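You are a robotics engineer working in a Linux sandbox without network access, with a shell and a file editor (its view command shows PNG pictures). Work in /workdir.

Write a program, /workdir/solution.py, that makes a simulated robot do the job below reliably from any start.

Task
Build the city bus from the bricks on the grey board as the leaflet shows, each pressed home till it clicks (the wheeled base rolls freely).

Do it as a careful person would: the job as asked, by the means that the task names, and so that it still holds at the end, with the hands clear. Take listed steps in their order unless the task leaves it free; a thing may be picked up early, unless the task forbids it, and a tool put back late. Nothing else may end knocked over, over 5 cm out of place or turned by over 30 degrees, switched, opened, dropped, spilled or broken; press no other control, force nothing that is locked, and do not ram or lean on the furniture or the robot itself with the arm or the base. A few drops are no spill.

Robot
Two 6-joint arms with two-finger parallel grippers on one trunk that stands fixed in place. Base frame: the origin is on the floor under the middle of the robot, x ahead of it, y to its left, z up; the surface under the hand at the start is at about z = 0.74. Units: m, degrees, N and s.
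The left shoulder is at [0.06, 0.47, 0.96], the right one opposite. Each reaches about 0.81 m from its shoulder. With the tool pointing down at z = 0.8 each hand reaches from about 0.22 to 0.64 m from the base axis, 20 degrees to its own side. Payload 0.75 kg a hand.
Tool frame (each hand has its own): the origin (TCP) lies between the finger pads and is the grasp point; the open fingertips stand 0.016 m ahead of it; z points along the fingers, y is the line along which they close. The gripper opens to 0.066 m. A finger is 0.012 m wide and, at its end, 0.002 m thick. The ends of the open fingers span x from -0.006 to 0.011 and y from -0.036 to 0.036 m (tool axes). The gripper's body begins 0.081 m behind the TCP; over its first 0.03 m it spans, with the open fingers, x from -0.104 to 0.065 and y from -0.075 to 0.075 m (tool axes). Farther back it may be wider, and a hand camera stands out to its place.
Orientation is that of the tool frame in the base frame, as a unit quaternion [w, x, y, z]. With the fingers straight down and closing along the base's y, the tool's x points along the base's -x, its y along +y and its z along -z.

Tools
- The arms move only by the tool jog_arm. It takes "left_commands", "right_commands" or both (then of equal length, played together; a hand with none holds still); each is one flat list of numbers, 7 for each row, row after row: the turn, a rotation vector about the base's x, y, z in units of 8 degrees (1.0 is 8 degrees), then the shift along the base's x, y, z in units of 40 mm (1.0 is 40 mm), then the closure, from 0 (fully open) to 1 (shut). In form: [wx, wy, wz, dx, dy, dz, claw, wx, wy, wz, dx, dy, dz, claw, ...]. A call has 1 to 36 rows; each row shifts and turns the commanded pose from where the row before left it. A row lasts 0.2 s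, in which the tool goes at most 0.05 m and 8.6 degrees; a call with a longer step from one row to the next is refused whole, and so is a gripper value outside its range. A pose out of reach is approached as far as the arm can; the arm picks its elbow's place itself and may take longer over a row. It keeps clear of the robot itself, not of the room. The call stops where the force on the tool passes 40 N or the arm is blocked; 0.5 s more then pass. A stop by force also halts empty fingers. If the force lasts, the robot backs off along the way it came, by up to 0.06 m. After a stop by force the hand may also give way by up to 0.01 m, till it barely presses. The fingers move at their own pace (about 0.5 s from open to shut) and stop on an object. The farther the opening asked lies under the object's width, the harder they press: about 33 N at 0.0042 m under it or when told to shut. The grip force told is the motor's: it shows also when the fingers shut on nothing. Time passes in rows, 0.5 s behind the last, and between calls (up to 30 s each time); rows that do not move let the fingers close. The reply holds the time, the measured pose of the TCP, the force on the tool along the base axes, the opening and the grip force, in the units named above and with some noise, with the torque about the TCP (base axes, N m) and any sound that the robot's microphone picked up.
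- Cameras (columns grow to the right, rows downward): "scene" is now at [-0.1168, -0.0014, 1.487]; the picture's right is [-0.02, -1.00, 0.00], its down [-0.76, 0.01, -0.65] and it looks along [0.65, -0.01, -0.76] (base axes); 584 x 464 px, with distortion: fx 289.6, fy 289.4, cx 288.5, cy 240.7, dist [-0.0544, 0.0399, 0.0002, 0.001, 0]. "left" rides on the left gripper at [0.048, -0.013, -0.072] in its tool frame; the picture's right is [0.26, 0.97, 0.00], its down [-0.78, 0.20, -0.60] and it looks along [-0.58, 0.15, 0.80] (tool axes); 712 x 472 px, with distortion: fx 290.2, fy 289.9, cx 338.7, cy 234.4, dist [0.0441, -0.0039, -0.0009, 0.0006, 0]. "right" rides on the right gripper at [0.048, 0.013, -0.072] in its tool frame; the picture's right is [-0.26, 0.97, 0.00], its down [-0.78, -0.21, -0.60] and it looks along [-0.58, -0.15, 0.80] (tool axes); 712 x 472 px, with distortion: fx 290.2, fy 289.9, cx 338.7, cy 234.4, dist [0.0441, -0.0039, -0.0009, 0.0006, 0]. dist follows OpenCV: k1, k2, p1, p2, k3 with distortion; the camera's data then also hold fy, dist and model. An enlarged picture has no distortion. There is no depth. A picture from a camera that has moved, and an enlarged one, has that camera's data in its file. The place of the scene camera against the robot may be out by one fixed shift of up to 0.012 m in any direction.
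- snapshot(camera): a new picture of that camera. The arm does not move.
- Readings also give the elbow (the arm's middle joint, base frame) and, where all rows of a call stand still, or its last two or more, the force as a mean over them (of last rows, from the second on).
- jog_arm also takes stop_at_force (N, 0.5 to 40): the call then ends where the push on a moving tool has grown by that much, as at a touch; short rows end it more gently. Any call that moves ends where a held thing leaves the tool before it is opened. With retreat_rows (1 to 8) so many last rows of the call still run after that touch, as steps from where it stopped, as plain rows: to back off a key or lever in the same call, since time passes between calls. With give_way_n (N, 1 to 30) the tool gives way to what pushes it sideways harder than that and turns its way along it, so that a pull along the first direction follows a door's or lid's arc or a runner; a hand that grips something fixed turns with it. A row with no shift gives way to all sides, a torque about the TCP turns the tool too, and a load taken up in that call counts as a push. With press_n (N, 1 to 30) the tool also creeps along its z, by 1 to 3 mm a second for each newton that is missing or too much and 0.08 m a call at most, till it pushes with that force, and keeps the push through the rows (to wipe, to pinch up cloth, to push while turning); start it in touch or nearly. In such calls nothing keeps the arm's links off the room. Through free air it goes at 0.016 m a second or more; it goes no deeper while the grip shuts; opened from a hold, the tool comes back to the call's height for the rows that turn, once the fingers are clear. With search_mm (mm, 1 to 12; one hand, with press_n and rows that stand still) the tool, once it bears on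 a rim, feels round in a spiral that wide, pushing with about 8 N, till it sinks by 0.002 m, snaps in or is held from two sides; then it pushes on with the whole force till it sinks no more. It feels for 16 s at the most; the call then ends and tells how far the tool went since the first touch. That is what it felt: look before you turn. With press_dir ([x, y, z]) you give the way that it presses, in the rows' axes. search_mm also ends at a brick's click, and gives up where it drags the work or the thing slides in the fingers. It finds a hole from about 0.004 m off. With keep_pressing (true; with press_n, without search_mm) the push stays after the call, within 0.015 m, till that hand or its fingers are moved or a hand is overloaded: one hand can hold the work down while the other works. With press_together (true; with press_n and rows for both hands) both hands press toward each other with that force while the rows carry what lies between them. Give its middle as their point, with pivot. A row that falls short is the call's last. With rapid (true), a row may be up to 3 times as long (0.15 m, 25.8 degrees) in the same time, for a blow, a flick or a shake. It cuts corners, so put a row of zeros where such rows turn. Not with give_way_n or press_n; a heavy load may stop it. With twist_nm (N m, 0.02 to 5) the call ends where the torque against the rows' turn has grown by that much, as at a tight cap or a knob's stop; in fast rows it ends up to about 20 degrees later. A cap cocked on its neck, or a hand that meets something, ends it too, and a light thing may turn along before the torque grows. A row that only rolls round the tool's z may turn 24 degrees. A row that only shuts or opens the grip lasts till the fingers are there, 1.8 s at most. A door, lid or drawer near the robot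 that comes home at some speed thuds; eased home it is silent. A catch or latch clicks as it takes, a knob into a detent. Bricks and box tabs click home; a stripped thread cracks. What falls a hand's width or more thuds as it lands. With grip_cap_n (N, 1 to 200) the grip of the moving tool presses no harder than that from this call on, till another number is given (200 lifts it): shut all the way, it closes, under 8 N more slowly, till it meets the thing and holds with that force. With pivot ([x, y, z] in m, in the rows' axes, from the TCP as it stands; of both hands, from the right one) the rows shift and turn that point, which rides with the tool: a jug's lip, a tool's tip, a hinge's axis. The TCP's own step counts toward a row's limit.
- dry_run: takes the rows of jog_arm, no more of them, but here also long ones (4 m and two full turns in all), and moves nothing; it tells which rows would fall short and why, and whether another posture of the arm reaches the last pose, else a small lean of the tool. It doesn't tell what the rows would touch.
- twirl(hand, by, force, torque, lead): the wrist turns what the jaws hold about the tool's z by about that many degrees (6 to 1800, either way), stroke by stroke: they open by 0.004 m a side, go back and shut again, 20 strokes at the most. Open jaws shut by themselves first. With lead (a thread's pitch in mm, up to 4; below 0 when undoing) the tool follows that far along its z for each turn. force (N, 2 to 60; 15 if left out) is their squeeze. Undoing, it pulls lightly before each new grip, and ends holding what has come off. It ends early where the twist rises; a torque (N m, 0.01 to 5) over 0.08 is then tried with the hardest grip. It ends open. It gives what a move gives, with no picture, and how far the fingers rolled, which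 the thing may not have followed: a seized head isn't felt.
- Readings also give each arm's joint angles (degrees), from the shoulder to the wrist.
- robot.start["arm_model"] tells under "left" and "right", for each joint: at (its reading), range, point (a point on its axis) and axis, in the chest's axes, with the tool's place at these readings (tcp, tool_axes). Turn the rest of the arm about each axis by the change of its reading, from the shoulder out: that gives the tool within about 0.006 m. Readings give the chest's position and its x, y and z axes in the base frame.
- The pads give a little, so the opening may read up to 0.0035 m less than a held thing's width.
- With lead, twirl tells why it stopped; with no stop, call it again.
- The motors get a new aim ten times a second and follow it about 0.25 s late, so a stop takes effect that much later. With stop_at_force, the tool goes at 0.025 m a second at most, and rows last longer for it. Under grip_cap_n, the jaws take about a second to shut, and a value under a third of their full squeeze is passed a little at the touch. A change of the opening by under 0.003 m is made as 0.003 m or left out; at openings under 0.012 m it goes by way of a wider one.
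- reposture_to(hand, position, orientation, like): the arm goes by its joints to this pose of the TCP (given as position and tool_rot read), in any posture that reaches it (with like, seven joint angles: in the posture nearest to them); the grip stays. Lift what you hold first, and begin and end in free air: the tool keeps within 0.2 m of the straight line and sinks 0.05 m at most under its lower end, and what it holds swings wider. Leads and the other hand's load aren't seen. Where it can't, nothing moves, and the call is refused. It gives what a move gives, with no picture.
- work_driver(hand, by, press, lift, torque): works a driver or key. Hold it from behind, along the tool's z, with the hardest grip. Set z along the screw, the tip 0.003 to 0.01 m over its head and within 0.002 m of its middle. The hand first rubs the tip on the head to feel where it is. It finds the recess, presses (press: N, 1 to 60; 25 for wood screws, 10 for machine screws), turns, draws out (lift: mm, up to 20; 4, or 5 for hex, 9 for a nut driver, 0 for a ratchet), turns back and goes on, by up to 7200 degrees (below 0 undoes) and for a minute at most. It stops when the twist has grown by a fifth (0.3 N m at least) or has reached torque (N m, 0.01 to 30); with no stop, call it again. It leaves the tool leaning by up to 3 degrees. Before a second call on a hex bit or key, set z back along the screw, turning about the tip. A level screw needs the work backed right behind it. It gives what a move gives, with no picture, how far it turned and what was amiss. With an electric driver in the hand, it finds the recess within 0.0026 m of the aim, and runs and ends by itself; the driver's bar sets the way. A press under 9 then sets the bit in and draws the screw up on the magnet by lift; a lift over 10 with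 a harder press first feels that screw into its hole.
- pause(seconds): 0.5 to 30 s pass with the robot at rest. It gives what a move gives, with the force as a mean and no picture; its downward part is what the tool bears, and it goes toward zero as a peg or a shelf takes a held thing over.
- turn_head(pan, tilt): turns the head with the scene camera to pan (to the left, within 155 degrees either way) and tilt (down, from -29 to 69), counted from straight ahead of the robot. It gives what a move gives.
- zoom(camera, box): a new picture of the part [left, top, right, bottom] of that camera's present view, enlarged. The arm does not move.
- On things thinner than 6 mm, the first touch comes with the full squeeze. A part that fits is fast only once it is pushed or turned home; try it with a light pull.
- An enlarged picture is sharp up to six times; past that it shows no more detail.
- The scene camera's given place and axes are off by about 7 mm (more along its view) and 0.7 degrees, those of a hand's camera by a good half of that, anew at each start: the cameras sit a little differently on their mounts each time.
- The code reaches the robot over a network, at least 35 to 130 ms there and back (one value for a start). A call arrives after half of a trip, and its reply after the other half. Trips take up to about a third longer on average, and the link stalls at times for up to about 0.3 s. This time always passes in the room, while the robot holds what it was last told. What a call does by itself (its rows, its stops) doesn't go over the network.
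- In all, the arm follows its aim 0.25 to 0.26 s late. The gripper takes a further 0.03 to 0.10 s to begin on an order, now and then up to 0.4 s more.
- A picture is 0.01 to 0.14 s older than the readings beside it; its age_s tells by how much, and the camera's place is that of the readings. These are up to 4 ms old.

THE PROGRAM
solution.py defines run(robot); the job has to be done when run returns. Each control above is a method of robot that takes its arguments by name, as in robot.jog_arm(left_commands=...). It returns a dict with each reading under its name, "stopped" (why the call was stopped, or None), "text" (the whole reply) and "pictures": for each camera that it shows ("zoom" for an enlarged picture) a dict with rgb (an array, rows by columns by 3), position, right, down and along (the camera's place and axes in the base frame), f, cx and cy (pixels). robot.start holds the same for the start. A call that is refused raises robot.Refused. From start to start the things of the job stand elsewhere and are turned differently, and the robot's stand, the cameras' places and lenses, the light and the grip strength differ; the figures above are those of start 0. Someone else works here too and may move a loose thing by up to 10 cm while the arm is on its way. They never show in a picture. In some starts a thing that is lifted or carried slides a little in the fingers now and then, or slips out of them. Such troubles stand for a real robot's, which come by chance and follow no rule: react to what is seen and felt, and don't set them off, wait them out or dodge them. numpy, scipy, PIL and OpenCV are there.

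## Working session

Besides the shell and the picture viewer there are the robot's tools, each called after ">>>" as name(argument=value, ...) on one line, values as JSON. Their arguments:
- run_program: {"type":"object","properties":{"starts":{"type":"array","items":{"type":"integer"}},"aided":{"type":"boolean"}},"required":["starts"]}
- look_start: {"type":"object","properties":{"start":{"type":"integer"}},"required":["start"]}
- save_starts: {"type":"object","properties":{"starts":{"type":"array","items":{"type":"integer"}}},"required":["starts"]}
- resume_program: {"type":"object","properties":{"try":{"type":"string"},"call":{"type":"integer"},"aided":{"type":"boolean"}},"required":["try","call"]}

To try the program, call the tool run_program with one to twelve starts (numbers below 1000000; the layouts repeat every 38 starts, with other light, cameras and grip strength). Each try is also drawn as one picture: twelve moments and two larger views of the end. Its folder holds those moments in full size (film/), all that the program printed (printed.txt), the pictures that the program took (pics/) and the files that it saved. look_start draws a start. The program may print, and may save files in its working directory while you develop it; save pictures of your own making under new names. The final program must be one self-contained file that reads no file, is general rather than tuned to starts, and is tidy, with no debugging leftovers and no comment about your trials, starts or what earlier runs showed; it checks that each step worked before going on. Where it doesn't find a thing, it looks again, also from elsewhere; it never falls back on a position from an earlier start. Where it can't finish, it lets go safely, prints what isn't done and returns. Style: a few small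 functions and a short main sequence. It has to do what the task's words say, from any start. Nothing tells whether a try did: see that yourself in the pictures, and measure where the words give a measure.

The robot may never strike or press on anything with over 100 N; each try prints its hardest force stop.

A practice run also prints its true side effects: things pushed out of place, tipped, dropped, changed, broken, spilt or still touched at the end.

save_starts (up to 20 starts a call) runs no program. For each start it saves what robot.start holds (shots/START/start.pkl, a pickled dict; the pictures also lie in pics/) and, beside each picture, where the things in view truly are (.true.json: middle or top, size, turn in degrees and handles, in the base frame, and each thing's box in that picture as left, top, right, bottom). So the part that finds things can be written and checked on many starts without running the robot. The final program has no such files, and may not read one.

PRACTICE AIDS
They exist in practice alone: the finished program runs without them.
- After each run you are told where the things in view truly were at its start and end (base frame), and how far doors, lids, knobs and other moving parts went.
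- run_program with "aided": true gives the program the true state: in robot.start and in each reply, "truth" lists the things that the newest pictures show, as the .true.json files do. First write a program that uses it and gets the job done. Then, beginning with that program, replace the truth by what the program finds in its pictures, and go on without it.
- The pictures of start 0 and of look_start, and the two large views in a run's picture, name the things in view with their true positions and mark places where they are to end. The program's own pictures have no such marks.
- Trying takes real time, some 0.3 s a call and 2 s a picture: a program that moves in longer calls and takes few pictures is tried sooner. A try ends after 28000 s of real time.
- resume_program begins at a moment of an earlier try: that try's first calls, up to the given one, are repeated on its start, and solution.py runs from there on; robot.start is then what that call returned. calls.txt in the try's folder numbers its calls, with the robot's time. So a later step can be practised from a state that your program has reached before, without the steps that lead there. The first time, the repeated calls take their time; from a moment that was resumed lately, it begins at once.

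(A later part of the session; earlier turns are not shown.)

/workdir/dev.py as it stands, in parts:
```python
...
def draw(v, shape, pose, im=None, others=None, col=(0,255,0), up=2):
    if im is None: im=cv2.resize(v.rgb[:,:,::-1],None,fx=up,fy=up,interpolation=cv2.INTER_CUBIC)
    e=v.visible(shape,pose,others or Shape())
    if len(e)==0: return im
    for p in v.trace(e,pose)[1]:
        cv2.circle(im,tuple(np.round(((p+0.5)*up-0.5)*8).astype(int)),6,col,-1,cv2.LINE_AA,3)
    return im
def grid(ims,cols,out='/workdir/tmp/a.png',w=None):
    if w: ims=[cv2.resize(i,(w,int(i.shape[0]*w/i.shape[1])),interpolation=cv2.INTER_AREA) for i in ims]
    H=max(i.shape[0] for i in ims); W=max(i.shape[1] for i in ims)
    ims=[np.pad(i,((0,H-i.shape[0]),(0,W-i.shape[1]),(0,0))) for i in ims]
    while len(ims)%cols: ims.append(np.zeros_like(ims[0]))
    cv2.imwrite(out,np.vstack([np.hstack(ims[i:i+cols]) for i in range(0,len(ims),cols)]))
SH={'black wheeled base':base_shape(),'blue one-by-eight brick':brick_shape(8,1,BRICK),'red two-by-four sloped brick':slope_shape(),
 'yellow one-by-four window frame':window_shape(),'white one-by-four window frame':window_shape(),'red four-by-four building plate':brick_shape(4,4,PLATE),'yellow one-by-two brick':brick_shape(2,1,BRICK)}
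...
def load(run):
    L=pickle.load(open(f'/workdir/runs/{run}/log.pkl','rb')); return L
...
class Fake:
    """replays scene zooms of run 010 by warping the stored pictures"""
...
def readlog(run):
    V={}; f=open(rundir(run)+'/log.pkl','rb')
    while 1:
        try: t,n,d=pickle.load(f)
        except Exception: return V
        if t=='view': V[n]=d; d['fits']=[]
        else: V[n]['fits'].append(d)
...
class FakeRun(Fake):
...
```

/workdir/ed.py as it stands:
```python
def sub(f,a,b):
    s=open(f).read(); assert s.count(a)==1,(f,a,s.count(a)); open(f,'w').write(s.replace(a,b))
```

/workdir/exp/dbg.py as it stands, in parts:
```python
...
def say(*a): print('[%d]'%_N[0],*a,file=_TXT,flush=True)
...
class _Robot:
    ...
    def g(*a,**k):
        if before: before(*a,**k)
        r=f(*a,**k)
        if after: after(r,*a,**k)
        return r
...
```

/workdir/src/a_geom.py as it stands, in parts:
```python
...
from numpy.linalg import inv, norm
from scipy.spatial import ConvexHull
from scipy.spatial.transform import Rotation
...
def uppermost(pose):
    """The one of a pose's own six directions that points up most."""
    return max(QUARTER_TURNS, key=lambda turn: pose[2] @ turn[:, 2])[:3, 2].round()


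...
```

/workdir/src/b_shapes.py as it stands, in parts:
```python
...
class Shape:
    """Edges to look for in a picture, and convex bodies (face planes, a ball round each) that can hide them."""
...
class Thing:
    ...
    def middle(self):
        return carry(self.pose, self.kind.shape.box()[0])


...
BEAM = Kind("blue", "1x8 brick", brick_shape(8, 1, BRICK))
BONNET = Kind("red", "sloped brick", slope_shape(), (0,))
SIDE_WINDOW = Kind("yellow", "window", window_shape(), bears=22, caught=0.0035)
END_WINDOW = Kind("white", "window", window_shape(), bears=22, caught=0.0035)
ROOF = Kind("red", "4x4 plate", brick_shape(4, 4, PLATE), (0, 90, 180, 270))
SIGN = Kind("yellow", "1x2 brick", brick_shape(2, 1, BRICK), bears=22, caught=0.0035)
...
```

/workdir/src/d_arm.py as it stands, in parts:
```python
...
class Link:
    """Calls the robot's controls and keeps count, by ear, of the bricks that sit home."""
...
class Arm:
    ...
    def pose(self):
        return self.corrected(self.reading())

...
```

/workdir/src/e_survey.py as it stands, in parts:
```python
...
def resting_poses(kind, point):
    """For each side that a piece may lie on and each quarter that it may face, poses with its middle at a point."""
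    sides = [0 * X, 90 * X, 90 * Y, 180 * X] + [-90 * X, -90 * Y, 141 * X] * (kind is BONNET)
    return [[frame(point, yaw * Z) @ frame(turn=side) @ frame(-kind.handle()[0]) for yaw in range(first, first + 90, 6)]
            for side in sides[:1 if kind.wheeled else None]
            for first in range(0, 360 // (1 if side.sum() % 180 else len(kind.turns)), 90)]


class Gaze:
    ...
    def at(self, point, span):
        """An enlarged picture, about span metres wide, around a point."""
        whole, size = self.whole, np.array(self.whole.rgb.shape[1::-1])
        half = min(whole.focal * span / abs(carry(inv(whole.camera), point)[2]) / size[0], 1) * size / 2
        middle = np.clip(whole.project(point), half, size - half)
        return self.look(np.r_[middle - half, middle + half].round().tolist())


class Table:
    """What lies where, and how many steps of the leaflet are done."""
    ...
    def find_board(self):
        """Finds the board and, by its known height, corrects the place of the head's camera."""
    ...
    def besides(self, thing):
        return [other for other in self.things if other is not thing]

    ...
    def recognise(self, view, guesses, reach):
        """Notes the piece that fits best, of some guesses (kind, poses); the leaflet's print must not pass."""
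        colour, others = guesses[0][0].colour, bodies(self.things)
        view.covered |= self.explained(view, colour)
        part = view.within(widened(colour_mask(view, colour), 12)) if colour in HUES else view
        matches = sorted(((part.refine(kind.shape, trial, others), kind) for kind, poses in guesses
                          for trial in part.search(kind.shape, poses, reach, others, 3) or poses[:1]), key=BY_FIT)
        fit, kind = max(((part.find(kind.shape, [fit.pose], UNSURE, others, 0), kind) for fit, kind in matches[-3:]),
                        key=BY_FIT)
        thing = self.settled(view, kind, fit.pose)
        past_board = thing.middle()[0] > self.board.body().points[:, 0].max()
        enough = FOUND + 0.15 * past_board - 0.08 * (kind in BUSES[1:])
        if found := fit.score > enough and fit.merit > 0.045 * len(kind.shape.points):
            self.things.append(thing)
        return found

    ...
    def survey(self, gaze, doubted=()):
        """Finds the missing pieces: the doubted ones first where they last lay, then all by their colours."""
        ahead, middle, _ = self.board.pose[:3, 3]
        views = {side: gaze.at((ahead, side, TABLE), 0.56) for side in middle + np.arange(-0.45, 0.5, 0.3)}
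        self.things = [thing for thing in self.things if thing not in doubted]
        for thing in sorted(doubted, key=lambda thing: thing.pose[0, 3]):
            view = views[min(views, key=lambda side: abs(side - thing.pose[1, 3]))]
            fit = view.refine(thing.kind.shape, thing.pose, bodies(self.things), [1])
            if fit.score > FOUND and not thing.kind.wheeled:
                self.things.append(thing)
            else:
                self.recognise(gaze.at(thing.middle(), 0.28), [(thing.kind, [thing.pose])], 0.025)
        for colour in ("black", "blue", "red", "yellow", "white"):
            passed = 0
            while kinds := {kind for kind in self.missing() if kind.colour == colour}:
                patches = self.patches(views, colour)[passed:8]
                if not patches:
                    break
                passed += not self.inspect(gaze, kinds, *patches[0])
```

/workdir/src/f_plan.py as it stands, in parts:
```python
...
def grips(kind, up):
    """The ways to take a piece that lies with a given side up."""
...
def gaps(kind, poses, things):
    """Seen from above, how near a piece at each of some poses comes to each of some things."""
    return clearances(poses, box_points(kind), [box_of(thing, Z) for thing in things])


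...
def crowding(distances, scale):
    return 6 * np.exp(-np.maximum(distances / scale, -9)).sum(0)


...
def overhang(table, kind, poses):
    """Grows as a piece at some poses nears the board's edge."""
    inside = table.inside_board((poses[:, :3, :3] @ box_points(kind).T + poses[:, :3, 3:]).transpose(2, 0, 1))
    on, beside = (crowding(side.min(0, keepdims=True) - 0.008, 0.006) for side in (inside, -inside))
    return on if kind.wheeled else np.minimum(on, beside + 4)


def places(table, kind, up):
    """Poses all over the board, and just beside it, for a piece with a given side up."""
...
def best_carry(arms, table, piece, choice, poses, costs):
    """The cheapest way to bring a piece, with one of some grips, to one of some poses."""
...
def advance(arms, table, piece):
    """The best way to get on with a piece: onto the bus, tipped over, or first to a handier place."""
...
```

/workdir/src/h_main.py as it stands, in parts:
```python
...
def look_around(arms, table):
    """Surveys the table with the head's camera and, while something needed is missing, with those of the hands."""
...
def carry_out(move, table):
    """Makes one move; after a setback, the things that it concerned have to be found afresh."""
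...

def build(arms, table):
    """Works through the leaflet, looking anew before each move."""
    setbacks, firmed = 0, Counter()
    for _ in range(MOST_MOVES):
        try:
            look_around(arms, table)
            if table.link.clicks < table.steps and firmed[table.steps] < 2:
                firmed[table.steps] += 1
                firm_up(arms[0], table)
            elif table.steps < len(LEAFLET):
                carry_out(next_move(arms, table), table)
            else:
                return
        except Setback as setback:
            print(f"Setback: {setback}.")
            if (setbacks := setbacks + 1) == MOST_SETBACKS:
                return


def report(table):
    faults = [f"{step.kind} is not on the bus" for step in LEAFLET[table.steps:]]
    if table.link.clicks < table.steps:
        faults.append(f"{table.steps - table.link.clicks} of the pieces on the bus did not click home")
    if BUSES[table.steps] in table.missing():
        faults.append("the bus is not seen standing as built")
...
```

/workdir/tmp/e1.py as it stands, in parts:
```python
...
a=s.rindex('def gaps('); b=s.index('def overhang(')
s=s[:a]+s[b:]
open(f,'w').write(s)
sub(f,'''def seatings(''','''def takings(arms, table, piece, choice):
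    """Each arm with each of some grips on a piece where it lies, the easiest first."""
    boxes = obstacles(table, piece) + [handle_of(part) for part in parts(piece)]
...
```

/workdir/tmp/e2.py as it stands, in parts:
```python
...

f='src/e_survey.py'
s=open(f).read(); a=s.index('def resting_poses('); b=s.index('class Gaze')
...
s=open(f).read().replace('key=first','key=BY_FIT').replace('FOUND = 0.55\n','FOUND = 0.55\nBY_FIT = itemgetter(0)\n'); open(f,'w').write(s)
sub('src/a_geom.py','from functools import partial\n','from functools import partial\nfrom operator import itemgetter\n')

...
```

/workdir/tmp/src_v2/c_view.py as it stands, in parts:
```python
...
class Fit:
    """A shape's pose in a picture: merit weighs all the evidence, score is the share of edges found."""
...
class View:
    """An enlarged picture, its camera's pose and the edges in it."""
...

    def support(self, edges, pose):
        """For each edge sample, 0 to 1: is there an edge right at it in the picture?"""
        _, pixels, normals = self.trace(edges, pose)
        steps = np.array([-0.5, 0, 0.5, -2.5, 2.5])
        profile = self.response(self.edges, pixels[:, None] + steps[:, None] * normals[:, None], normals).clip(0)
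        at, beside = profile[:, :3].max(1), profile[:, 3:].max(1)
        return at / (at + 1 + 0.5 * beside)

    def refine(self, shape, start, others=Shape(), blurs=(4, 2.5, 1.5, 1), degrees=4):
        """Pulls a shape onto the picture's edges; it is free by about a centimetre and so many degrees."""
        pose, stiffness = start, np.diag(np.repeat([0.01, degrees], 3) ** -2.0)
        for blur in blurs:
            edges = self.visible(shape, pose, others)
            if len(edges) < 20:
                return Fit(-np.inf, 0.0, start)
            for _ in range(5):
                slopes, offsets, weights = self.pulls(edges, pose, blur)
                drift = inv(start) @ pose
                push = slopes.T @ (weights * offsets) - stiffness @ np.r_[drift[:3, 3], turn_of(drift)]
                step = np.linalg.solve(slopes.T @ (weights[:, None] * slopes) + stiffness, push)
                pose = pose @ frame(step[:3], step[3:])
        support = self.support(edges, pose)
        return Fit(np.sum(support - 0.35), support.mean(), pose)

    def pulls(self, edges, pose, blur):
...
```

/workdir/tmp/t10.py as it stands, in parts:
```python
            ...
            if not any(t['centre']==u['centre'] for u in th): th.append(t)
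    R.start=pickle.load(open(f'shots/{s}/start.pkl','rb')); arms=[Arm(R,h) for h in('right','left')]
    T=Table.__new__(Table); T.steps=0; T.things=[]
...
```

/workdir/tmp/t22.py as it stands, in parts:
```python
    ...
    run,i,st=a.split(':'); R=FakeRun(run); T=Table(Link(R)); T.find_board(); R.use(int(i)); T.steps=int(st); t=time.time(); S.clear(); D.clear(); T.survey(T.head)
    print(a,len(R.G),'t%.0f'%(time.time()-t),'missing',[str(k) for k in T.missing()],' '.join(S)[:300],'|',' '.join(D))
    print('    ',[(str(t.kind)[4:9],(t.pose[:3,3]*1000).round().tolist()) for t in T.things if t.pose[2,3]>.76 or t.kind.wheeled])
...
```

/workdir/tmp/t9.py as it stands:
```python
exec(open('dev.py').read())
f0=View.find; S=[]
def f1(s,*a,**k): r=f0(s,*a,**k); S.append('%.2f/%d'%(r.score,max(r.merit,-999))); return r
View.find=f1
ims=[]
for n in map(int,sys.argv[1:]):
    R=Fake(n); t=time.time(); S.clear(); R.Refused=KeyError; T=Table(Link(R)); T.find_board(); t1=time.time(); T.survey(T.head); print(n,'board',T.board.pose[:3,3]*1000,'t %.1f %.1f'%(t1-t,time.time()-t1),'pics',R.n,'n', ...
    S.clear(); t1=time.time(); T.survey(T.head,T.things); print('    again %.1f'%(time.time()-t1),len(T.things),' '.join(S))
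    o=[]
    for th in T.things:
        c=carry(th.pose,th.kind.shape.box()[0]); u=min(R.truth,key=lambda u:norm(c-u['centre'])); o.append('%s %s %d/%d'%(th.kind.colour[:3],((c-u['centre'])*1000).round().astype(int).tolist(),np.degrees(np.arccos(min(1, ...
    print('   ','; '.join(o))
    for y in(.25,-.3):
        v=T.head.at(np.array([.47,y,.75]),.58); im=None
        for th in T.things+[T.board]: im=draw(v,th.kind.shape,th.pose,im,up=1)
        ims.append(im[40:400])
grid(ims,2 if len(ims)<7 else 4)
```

View /workdir/tmp/a.png

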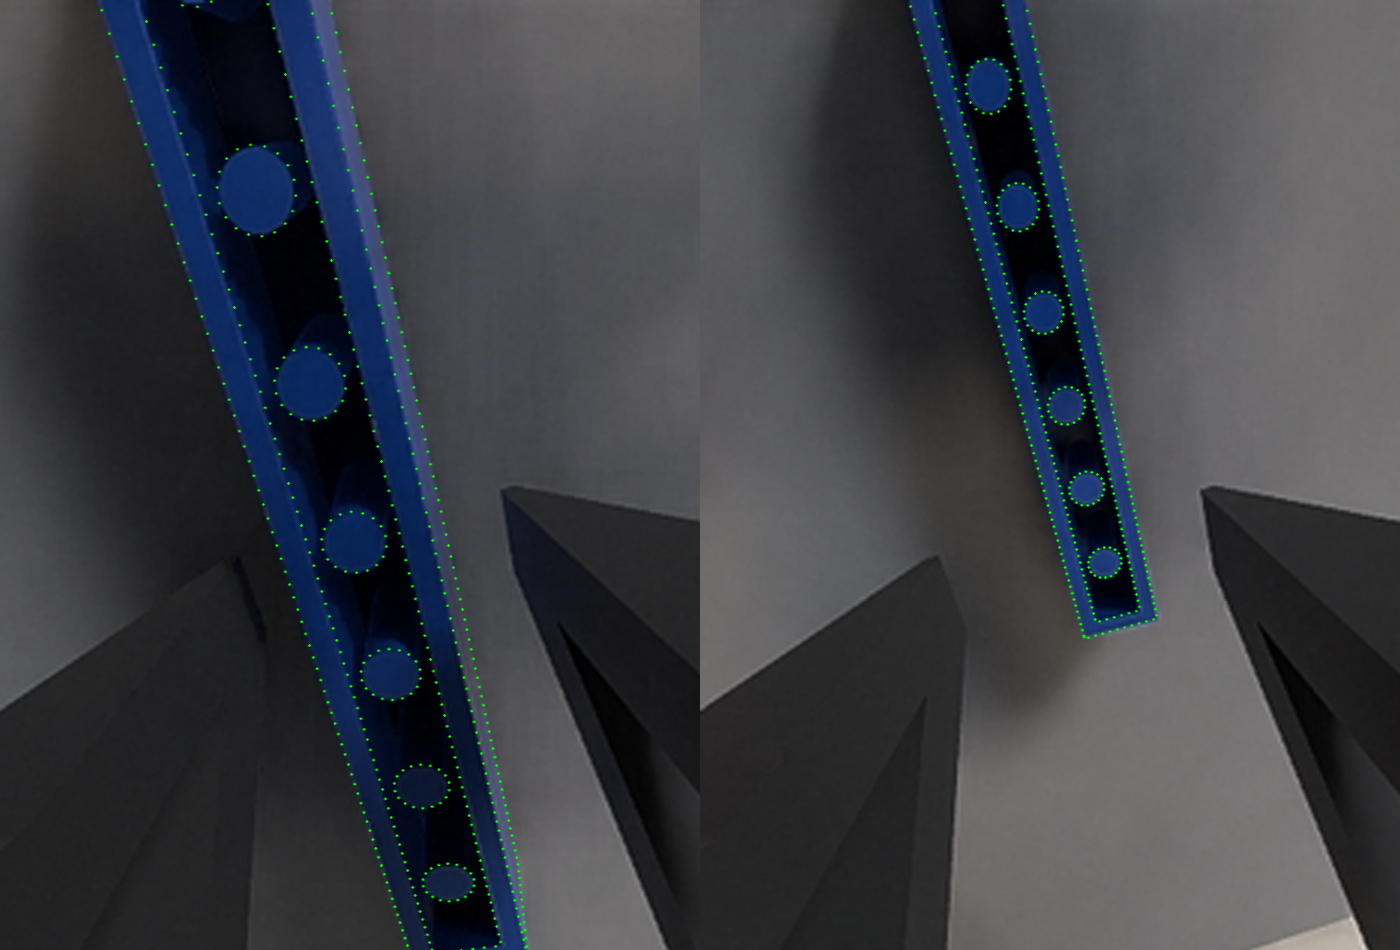

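```bash
cd /workdir && python - <<'E'
from ed import sub
f='src/e_survey.py'
sub(f,'0.045 * len','0.035 * len')
sub(f,'''                self.recognise(gaze.at(thing.middle(), 0.28), [(thing.kind, [thing.pose])], 0.025)
''','''                ways = [[thing.pose]] + resting_poses(thing.kind, thing.middle()) * (not thing.kind.wheeled)
                self.recognise(gaze.at(thing.middle(), 0.28), [(thing.kind, poses) for poses in ways], 0.025)
''')
import pickle
for s in (1,3,5,7): print(s,pickle.load(open(f'shots/{s}/start.pkl','rb'))['left_position'])
ids={round(pickle.load(open(f'shots/{s}/start.pkl','rb'))['left_position'][1],3):s for s in (1,3,5,7)}
open('exp/flip.py','w').write('''

def build(arms, table):
    ids=%r; s=ids[min(ids,key=lambda y:abs(y-table.link.start['left_position'][1]))]
    cases={1:[(ROOF,[X,-Z])],3:[(BONNET,[-Y,-Z])],5:[(BONNET,[X]),(END_WINDOW,[Y])],7:[(SIGN,[X,-Z]),(SIDE_WINDOW,[X])]}[s]
    def get(kind):
        table.steps=0; look_around(arms,table)
        p=min((t for t in table.things if t.kind is kind),key=lambda t:(uppermost(t.pose)[2],t.pose[1,3]))
        u=min(_TR[0],key=lambda u:norm(p.middle()-u['centre'])); say('STATE',kind,uppermost(p.pose),'true',u['name'],u['tilt']); print(kind,uppermost(p.pose),u['tilt'],len(table.things))
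        return p
    for kind,ups in cases:
        for up in ups:
            for _ in range(2):
                with suppress(Setback):
                    p=get(kind); poses=places(table,kind,up)
                    costs=overhang(table,kind,poses)+crowding(gaps(kind,poses,table.besides(p))-.04,.01)
                    carry_out(best_carry(arms,table,p,[g for g in grips(kind,uppermost(p.pose)) if g.pose[:3,2]@up<-.6],poses,costs),table); break
        for _ in range(5):
            with suppress(Setback):
                p=get(kind)
                if uppermost(p.pose)[2]>0: break
                carry_out(advance(arms,table,p),table)
def report(t): pass
'''%ids)
E
python tmp/t9.py 6 12 2>&1 | cut -c1-420; sed -i 's/print(a,len(R.G)/print([(str(t.kind),mm(t.pose)) for t in T.things if t.pose[2,2]<.9]); print(a,len(R.G)/' tmp/t22.py; python tmp/t22.py 016_start12:3:1 016_start12:6:1 | cut -c1-300; python tmp/t10.py tmp/b.png 19 12 18 6 11; ./mk.sh exp/dbg.py exp/flip.py
```

```text
1 [0.3883, 0.1501, 0.9733]
3 [0.3257, 0.1372, 1.0585]
5 [0.339, 0.0975, 0.994]
7 [0.3507, 0.2273, 1.0115]
6 board [542.87 -17.48 746.  ] t 1.2 62.3 pics 17 n 11
    again 3.5 11 0.71/715 0.71/716 0.71/720
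    red [20, 4, 0] 0/0; blu [21, 4, -2] 62/0; blu [21, 6, 0] 0/0; yel [19, 5, 0] 90/90; red [19, 4, 0] 0/0; red [19, 4, 0] 0/0; whi [21, 6, 0] 0/0; yel [22, 4, 0] 0/0; yel [23, 5, 0] 0/0; whi [24, 7, 0] 0/0; bla [21, 5, 0] 0/0
12 board [474.82 -76.1  746.  ] t 1.2 60.2 pics 17 n 11
    again 3.6 11 0.67/658 0.67/659 0.67/664
    blu [-12, 1, 0] 90/90; blu [-12, -1, 0] 0/0; whi [-12, 0, 0] 0/0; red [-12, -1, 0] 0/0; red [-12, -1, 0] 0/0; yel [-11, -1, 0] 0/0; yel [-13, 0, 0] 0/0; whi [-12, 1, 0] 0/0; yel [-11, 0, 0] 0/0; red [-12, 1, 0] 0/0; bla [-12, 0, 0] 0/0
[('the blue 1x8 brick', '[325.6 299.8 747.8][ 61.8 -79.9 -79.9]')]
016_start12:3:1 9 t54 missing [] 0.68/644 0.68/649 0.68/649 0.56/139 0.80/250 0.80/250 0.70/282 0.70/287 0.70/287 0.54/153 0.71/288 0.71/288 0.70/140 0.70/140 0.70/140 0.72/175 0.72/175 0.72/175 0.65/142 0.65/142 0.65/142 0.77/82 0.77/82 0.77/82 0.75/193 0.75/193 0.75/193 0.56/98 0.64/142 0.64/143 |
     [('black', [558.0, -345.0, 746.0])]
    move left the blue 1x8 brick 34 z 0.748 bother 3.0 [402.7  27.5 809.8][ 68.2 -69.9  68.2]
[('the blue 1x8 brick', '[ 427.3 -120.   769.4][ 22.  178.6   0. ]')]
016_start12:6:1 9 t57 missing [] 0.68/643 0.68/648 0.68/648 0.91/347 0.91/347 0.91/350 0.70/282 0.70/287 0.70/287 0.54/151 0.54/151 0.71/289 0.69/135 0.69/135 0.69/135 0.72/178 0.72/178 0.72/178 0.65/145 0.65/146 0.65/145 0.71/70 0.71/70 0.71/70 0.75/193 0.75/194 0.75/193 0.55/97 0.65/143 0.64/143 |
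     [('black', [558.0, -333.0, 746.0]), ('blue ', [427.0, -120.0, 769.0])]
    move right the blue 1x8 brick 26 z 0.769 bother 2.0 [ 391.8 -142.3  809.8][-36.3 -84.6 -36.3]
19 29s Rbla>:65 Rblu:7 Lblu>:19 Rblu:8 Rred:11 Ryel:7 Lyel>:18 Ryel:8 Lwhi>:18 Rwhi:8 Lwhi>:18 Rwhi:7 Rred>t20:38 Rred:15 Lred>:38 Rred:17 Lyel>:57 Ryel>t50:28 Ryel:8
12 32s Rbla>:47 Rblu:8 Lblu>t40:33 Rblu>t40:23 Rblu:8 Rred:11 Ryel:7 Lyel>t10:20 Ryel:8 Lwhi>t10:19 Rwhi:8 Lwhi>t10:19 Rwhi:8 Rred:17 Lred>t20:39 Rred:17 Lyel>:21 Ryel:9
18 25s Rred>:41 Rbla>:42 Rblu:8 Lblu>t10:23 Rblu:9 Rred>t10:30 Rred:11 Ryel:7 Lyel>t20:25 Ryel:8 Lwhi>t20:21 Rwhi:8 Lwhi>t20:25 Rwhi:8 Rred:15 Lred>t30:41 Rred:17 Lyel>:58 Ryel>t40:28 Ryel:8
6 22s Rbla>t30:75 Rblu:9 Lblu>t10:22 Rblu:9 Rred:11 Ryel>t40:30 Ryel:9 Lyel>t10:21 Ryel:9 Lwhi>t10:20 Rwhi:9 Lwhi>t30:23 Rwhi:10 Rred:30 Lred>t40:40 Rred:17 Lyel>t20:23 Ryel:9
11 22s Rblu>:22 Rbla>:55 Rblu:7 Lblu>:21 Rblu:9 Rred:11 Ryel:7 Lyel>t10:19 Ryel:8 Lwhi>t10:19 Rwhi:8 Lwhi>:19 Rwhi:8 Rred:13 Lred>t10:39 Rred:17 Lyel>t40:28 Ryel:8
1496 solution.py
```

```bash
cd /workdir && cat > tmp/t25.py <<'E'
exec(open('dev.py').read())
R=Fake(6); R.Refused=KeyError; T=Table(Link(R)); T.find_board(); T.missing=lambda:[BEAM]*(2-len(T.things))
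r0=View.refine; VV=[]
def r1(s,sh,p,o=Shape(),b=(4,2.5,1.5,1)):
    r=r0(s,sh,p,o,b); VV.append(s)
    if len(b)==4: print('%s %d/%.2f/%d'%(uppermost(p).astype(int).tolist(),np.degrees(np.arccos(min(1,r.pose[2,2]))),r.score,max(r.merit,-999)),end='; ')
    return r
View.refine=r1
i0=Table.inspect
def i1(s,g,k,p,r): print('\nINSPECT',p,r); return i0(s,g,k,p,r)
Table.inspect=i1
T.survey(T.head)
grid([draw(T.head.at(t.middle(),.28),t.kind.shape,t.pose,up=1.3) for t in T.things],2)
E
python tmp/t25.py
```

```text
INSPECT [ 0.41 -0.35  0.76] 0.06052142957854578
[0, 0, 1] 0/0.75/249; [0, 0, 1] 1/0.75/248; [0, 0, 1] 1/0.59/151; [0, 0, 1] 0/0.26/-57; [0, 0, 1] 2/0.27/-46; [0, 0, 1] 4/0.22/-76; [0, 1, 0] 77/0.59/91; [0, 1, 0] 77/0.59/91; [0, 1, 0] 76/0.57/83; [0, 1, 0] 94/0.30/-24; [0, 1, 0] 86/0.37/8; [0, 1, 0] 92/0.25/-56; [0, 1, 0] 95/0.41/31; [0, 1, 0] 93/0.38/13; [0, 1, 0] 95/0.41/33; [0, 1, 0] 73/0.42/45; [0, 1, 0] 73/0.42/47; [0, 1, 0] 63/0.62/190; [-1, 0, 0] 92/0.16/-100; [-1, 0, 0] 90/0.12/-112; [-1, 0, 0] 93/0.15/-110; [-1, 0, 0] 95/0.17/-99; [-1, 0, 0] 95/0.17/-96; [-1, 0, 0] 96/0.17/-97; [-1, 0, 0] 89/0.12/-93; [-1, 0, 0] 88/0.12/-85; [-1, 0, 0] 87/0.12/-80; [-1, 0, 0] 84/0.16/-127; [-1, 0, 0] 84/0.16/-123; [-1, 0, 0] 84/0.14/-136; [0, 0, -1] 177/0.55/124; [0, 0, -1] 174/0.53/114; [0, 0, -1] 178/0.48/83; [0, 0, -1] 178/0.26/-56; [0, 0, -1] 179/0.16/-116; [0, 0, -1] 178/0.24/-70; [0, 1, 0] 63/0.60/158; [0, 0, 1] 1/0.75/248; [0, 0, 1] 1/0.75/248; 
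INSPECT [0.44 0.4  0.76] 0.05808813742453053
[0, 0, 1] 1/0.27/-50; [0, 0, 1] 2/0.26/-57; [0, 0, 1] 1/0.22/-77; [0, 0, 1] 1/0.81/273; [0, 0, 1] 1/0.63/166; [0, 0, 1] 0/0.62/162; [0, 1, 0] 89/0.18/-97; [0, 1, 0] 85/0.18/-94; [0, 1, 0] 89/0.21/-80; [0, 1, 0] 101/0.52/105; [0, 1, 0] 63/0.60/97; [0, 1, 0] 66/0.43/53; [0, 1, 0] 90/0.23/-81; [0, 1, 0] 88/0.28/-49; [0, 1, 0] 91/0.26/-62; [0, 1, 0] 78/0.51/92; [0, 1, 0] 78/0.46/64; [0, 1, 0] 104/0.49/79; [-1, 0, 0] 87/0.11/-161; [-1, 0, 0] 88/0.06/-185; [-1, 0, 0] 87/0.10/-162; [-1, 0, 0] 89/0.07/-90; [-1, 0, 0] 90/0.10/-116; [-1, 0, 0] 90/0.12/-124; [-1, 0, 0] 93/0.14/-125; [-1, 0, 0] 92/0.14/-127; [-1, 0, 0] 91/0.06/-175; [-1, 0, 0] 90/0.09/-80; [-1, 0, 0] 89/0.12/-97; [-1, 0, 0] 90/0.11/-76; [0, 0, -1] 178/0.28/-45; [0, 0, -1] 175/0.28/-45; [0, 0, -1] 176/0.26/-53; [0, 0, -1] 171/0.52/113; [0, 0, -1] 171/0.51/102; [0, 0, -1] 172/0.50/98; [0, 0, 1] 1/0.62/164; [0, 0, 1] 1/0.63/167; [0, 0, 1] 1/0.81/273; 
```

View /workdir/tmp/a.png

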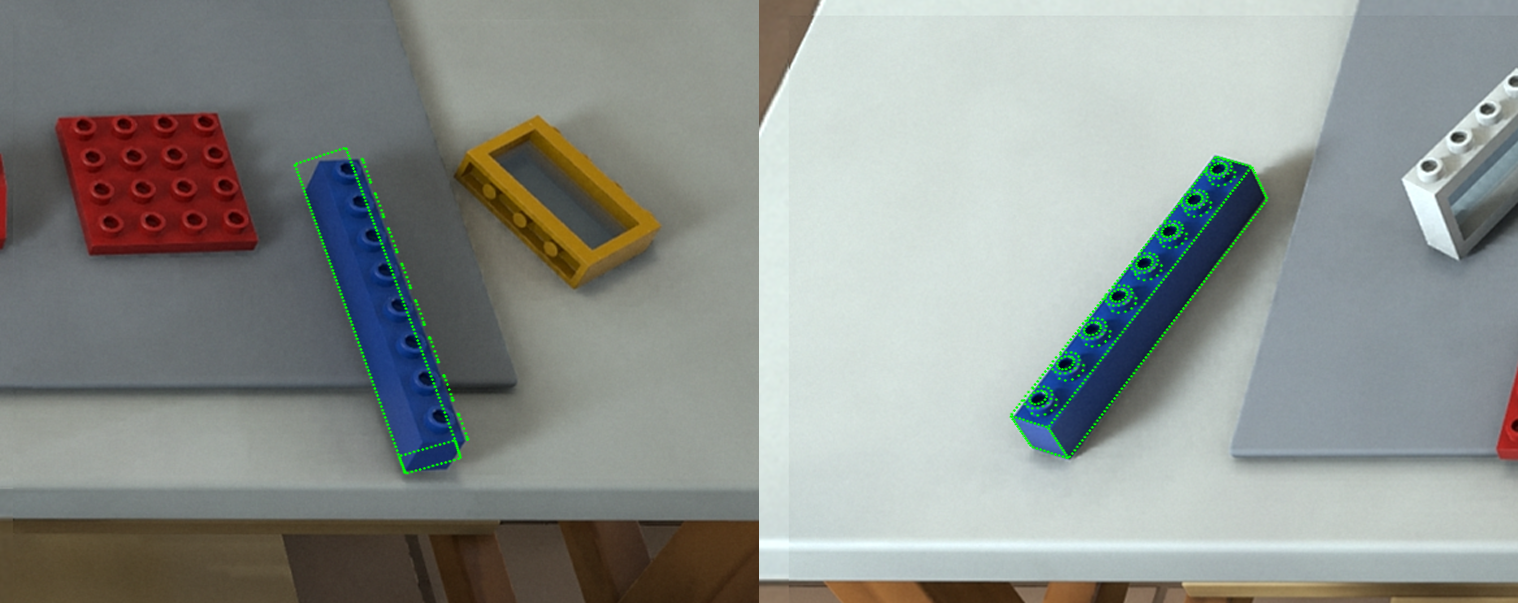

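```bash
cd /workdir && python - <<'E'
from ed import sub
f='src/c_view.py'
sub(f,'''    def support(self, edges, pose):
        """For each edge sample, 0 to 1: is there an edge right at it in the picture?"""
''','''    def judge(self, edges, pose):
        """How well the picture shows edges right at the samples; samples that fall together count as one."""
''')
sub(f,'''        return at / (at + 1 + 0.5 * beside)
''','''        support = at / (at + 1 + 0.5 * beside)
        crowd = np.exp(-KDTree(pixels).query(pixels, 8)[0] ** 2 / 2.5).sum(1)
        return Fit(np.sum((support - 0.35) / crowd), support.mean(), pose)
''')
sub(f,'''        support = self.support(edges, pose)
        return Fit(np.sum(support - 0.35), support.mean(), pose)
''','''        return self.judge(edges, pose)
''')
sub('src/a_geom.py','import ConvexHull','import ConvexHull, KDTree')
sub('src/e_survey.py','0.035 * len','0.025 * len')
E
cat > tmp/t26.py <<'E'
# first surveys of recorded runs against truth, with margins to the best other side
exec(open('dev.py').read())
r0=View.refine; A=[]
def r1(s,sh,*a,**k): r=r0(s,sh,*a,**k); A.append((r,sh)); return r
View.refine=r1
c0=Table.recognise; O=[]
def c1(s,*a):
    A.clear(); ok=c0(s,*a); b=max(A,key=lambda a:a[0].merit)[0]
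    if not ok: O.append('(no %.2f/%d)'%(b.score,max(b.merit,-999))); return ok
    t=s.things[-1]; riv=max([f.merit for f,sh in A if sh is not t.kind.shape or f.pose[:3,2]@t.pose[:3,2]<.8]+[-99])
    u=min(TR,key=lambda u:norm(t.middle()-u['centre'])); tilt=np.degrees(np.arccos(min(1,t.pose[2,2])))
    O.append('%s%s %.2f/%d>%d%s'%(t.kind.colour[:3],'L'*(u['tilt']>45),b.score,b.merit,riv,' WRONG'*bool(abs(tilt-u['tilt'])>9 or t.kind.colour not in u['name']))); return ok
Table.recognise=c1
for run in sys.argv[1:]:
    if run.isdigit(): R=Fake(int(run)); R.Refused=KeyError; TR=R.truth
    else: R=FakeRun(run); TR=[t for n,v in readlog(run).items() if n<22 for t in v['truth'] or []]
    TR=[t for t in TR if t['name'] in SH]
    O.clear(); t=time.time(); T=Table(Link(R)); T.find_board(); T.survey(T.head); print(run,'%ds'%(time.time()-t),len(T.things),'; '.join(O),flush=True)
E
export OMP_NUM_THREADS=1; (python tmp/t26.py 6 1 13 8 18 > tmp/o1.txt 2>&1 &  python tmp/t26.py 016_start{0,2,10,11,12,19} > tmp/o2.txt 2>&1; wait); cat tmp/o1.txt tmp/o2.txt
```

```text
6 72s 11 bla 0.71/635>-99; blu 0.75/212>107; blu 0.81/238>99; red 0.72/276>121; red 0.73/273>102; red 0.77/145>53; yel 0.80/109>76; yelL 0.83/201>146; yel 0.78/72>55; whi 0.80/181>148; whi 0.77/168>136
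1 90s 11 bla 0.72/681>-99; blu 0.70/183>70; blu 0.72/182>100; red 0.72/266>84; red 0.72/263>109; red 0.76/141>38; yel 0.77/176>141; yel 0.85/200>156; yel 0.83/68>55; whi 0.81/182>158; whi 0.75/163>120
13 80s 11 bla 0.67/568>-99; blu 0.65/159>56; blu 0.74/198>145; red 0.72/266>107; red 0.71/126>34; red 0.69/239>47; yel 0.69/138>88; yel 0.73/149>113; yel 0.72/61>40; whi 0.76/159>113; whi 0.75/164>129
8 99s 11 bla 0.73/673>-99; blu 0.77/228>126; blu 0.82/244>139; red 0.77/295>119; red 0.74/280>85; red 0.80/158>46; yel 0.82/191>157; yel 0.73/142>99; yel 0.79/64>50; whi 0.75/145>127; whi 0.74/100>74
18 98s 11 bla 0.71/661>-99; blu 0.68/174>68; blu 0.73/192>114; red 0.72/259>85; red 0.71/254>110; red 0.76/138>26; yel 0.72/152>106; yel 0.82/188>148; yelL 0.81/50>39; whi 0.79/181>141; whi 0.78/173>128
016_start0 74s 11 bla 0.69/609>-99; blu 0.80/243>150; blu 0.77/225>86; red 0.73/262>101; red 0.78/131>48; red 0.72/271>72; yel 0.75/163>118; yel 0.73/136>91; yel 0.76/60>50; whi 0.78/171>136; whi 0.80/171>156
016_start2 97s 11 bla 0.71/637>-99; blu 0.73/202>93; blu 0.80/242>121; red 0.73/272>87; red 0.74/283>130; red 0.75/132>41; yel 0.76/160>124; yel 0.80/66>52; yel 0.78/167>121; whi 0.81/189>149; (no 0.47/36); whi 0.80/188>148
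016_start10 81s 11 bla 0.71/631>-99; blu 0.70/185>100; blu 0.72/156>97; red 0.77/303>122; red 0.72/266>100; red 0.78/145>55; yel 0.79/141>116; yel 0.72/138>103; yel 0.80/73>38; whi 0.74/129>101; whi 0.71/126>100
016_start11 88s 11 bla 0.72/675>-99; blu 0.76/213>128; blu 0.78/218>132; red 0.73/290>122; red 0.76/300>145; red 0.79/151>55; yel 0.78/178>137; yel 0.73/135>97; yelL 0.87/88>59; whi 0.68/128>100; whi 0.74/155>126
016_start12 92s 11 bla 0.67/584>-99; blu 0.69/181>62; bluL 0.81/201>128; red 0.70/256>58; red 0.74/266>116; red 0.73/132>32; yel 0.72/147>97; yel 0.73/150>108; yel 0.77/69>52; whi 0.76/167>134; whi 0.64/112>72
016_start19 76s 11 bla 0.72/663>-99; blu 0.81/249>143; blu 0.80/229>140; red 0.70/260>80; red 0.76/278>133; red 0.79/153>48; yel 0.80/164>123; yel 0.80/169>144; yelL 0.81/69>47; whi 0.84/198>161; whi 0.78/170>159
```

```bash
cd /workdir && ls && cat mk.sh && wc -l src/* exp/*
```

```text
dev.py
ed.py
exp
mk.sh
mont.py
old
pics
runs
see.py
shots
solution.py
src
start0
sum.sh
t.sh
tmp
tr.sh
#!/bin/bash
cd /workdir; cat src/*.py "$@" > solution.py; python -c "exec(open('/workdir/solution.py').read())" && wc -l solution.py; rm -f trace.txt log.pkl
   71 src/a_geom.py
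  227 src/b_shapes.py
  187 src/c_view.py
  196 src/d_arm.py
  170 src/e_survey.py
  248 src/f_plan.py
  205 src/g_skills.py
  108 src/h_main.py
   33 exp/base.py
   62 exp/dbg.py
   22 exp/dry.py
   38 exp/e1.py
   21 exp/e2.py
   29 exp/e3.py
   14 exp/e4.py
   25 exp/e5.py
   24 exp/e6.py
   23 exp/e7.py
   30 exp/e8.py
   18 exp/e9.py
   23 exp/flip.py
    1 exp/lim.py
 1775 total
```

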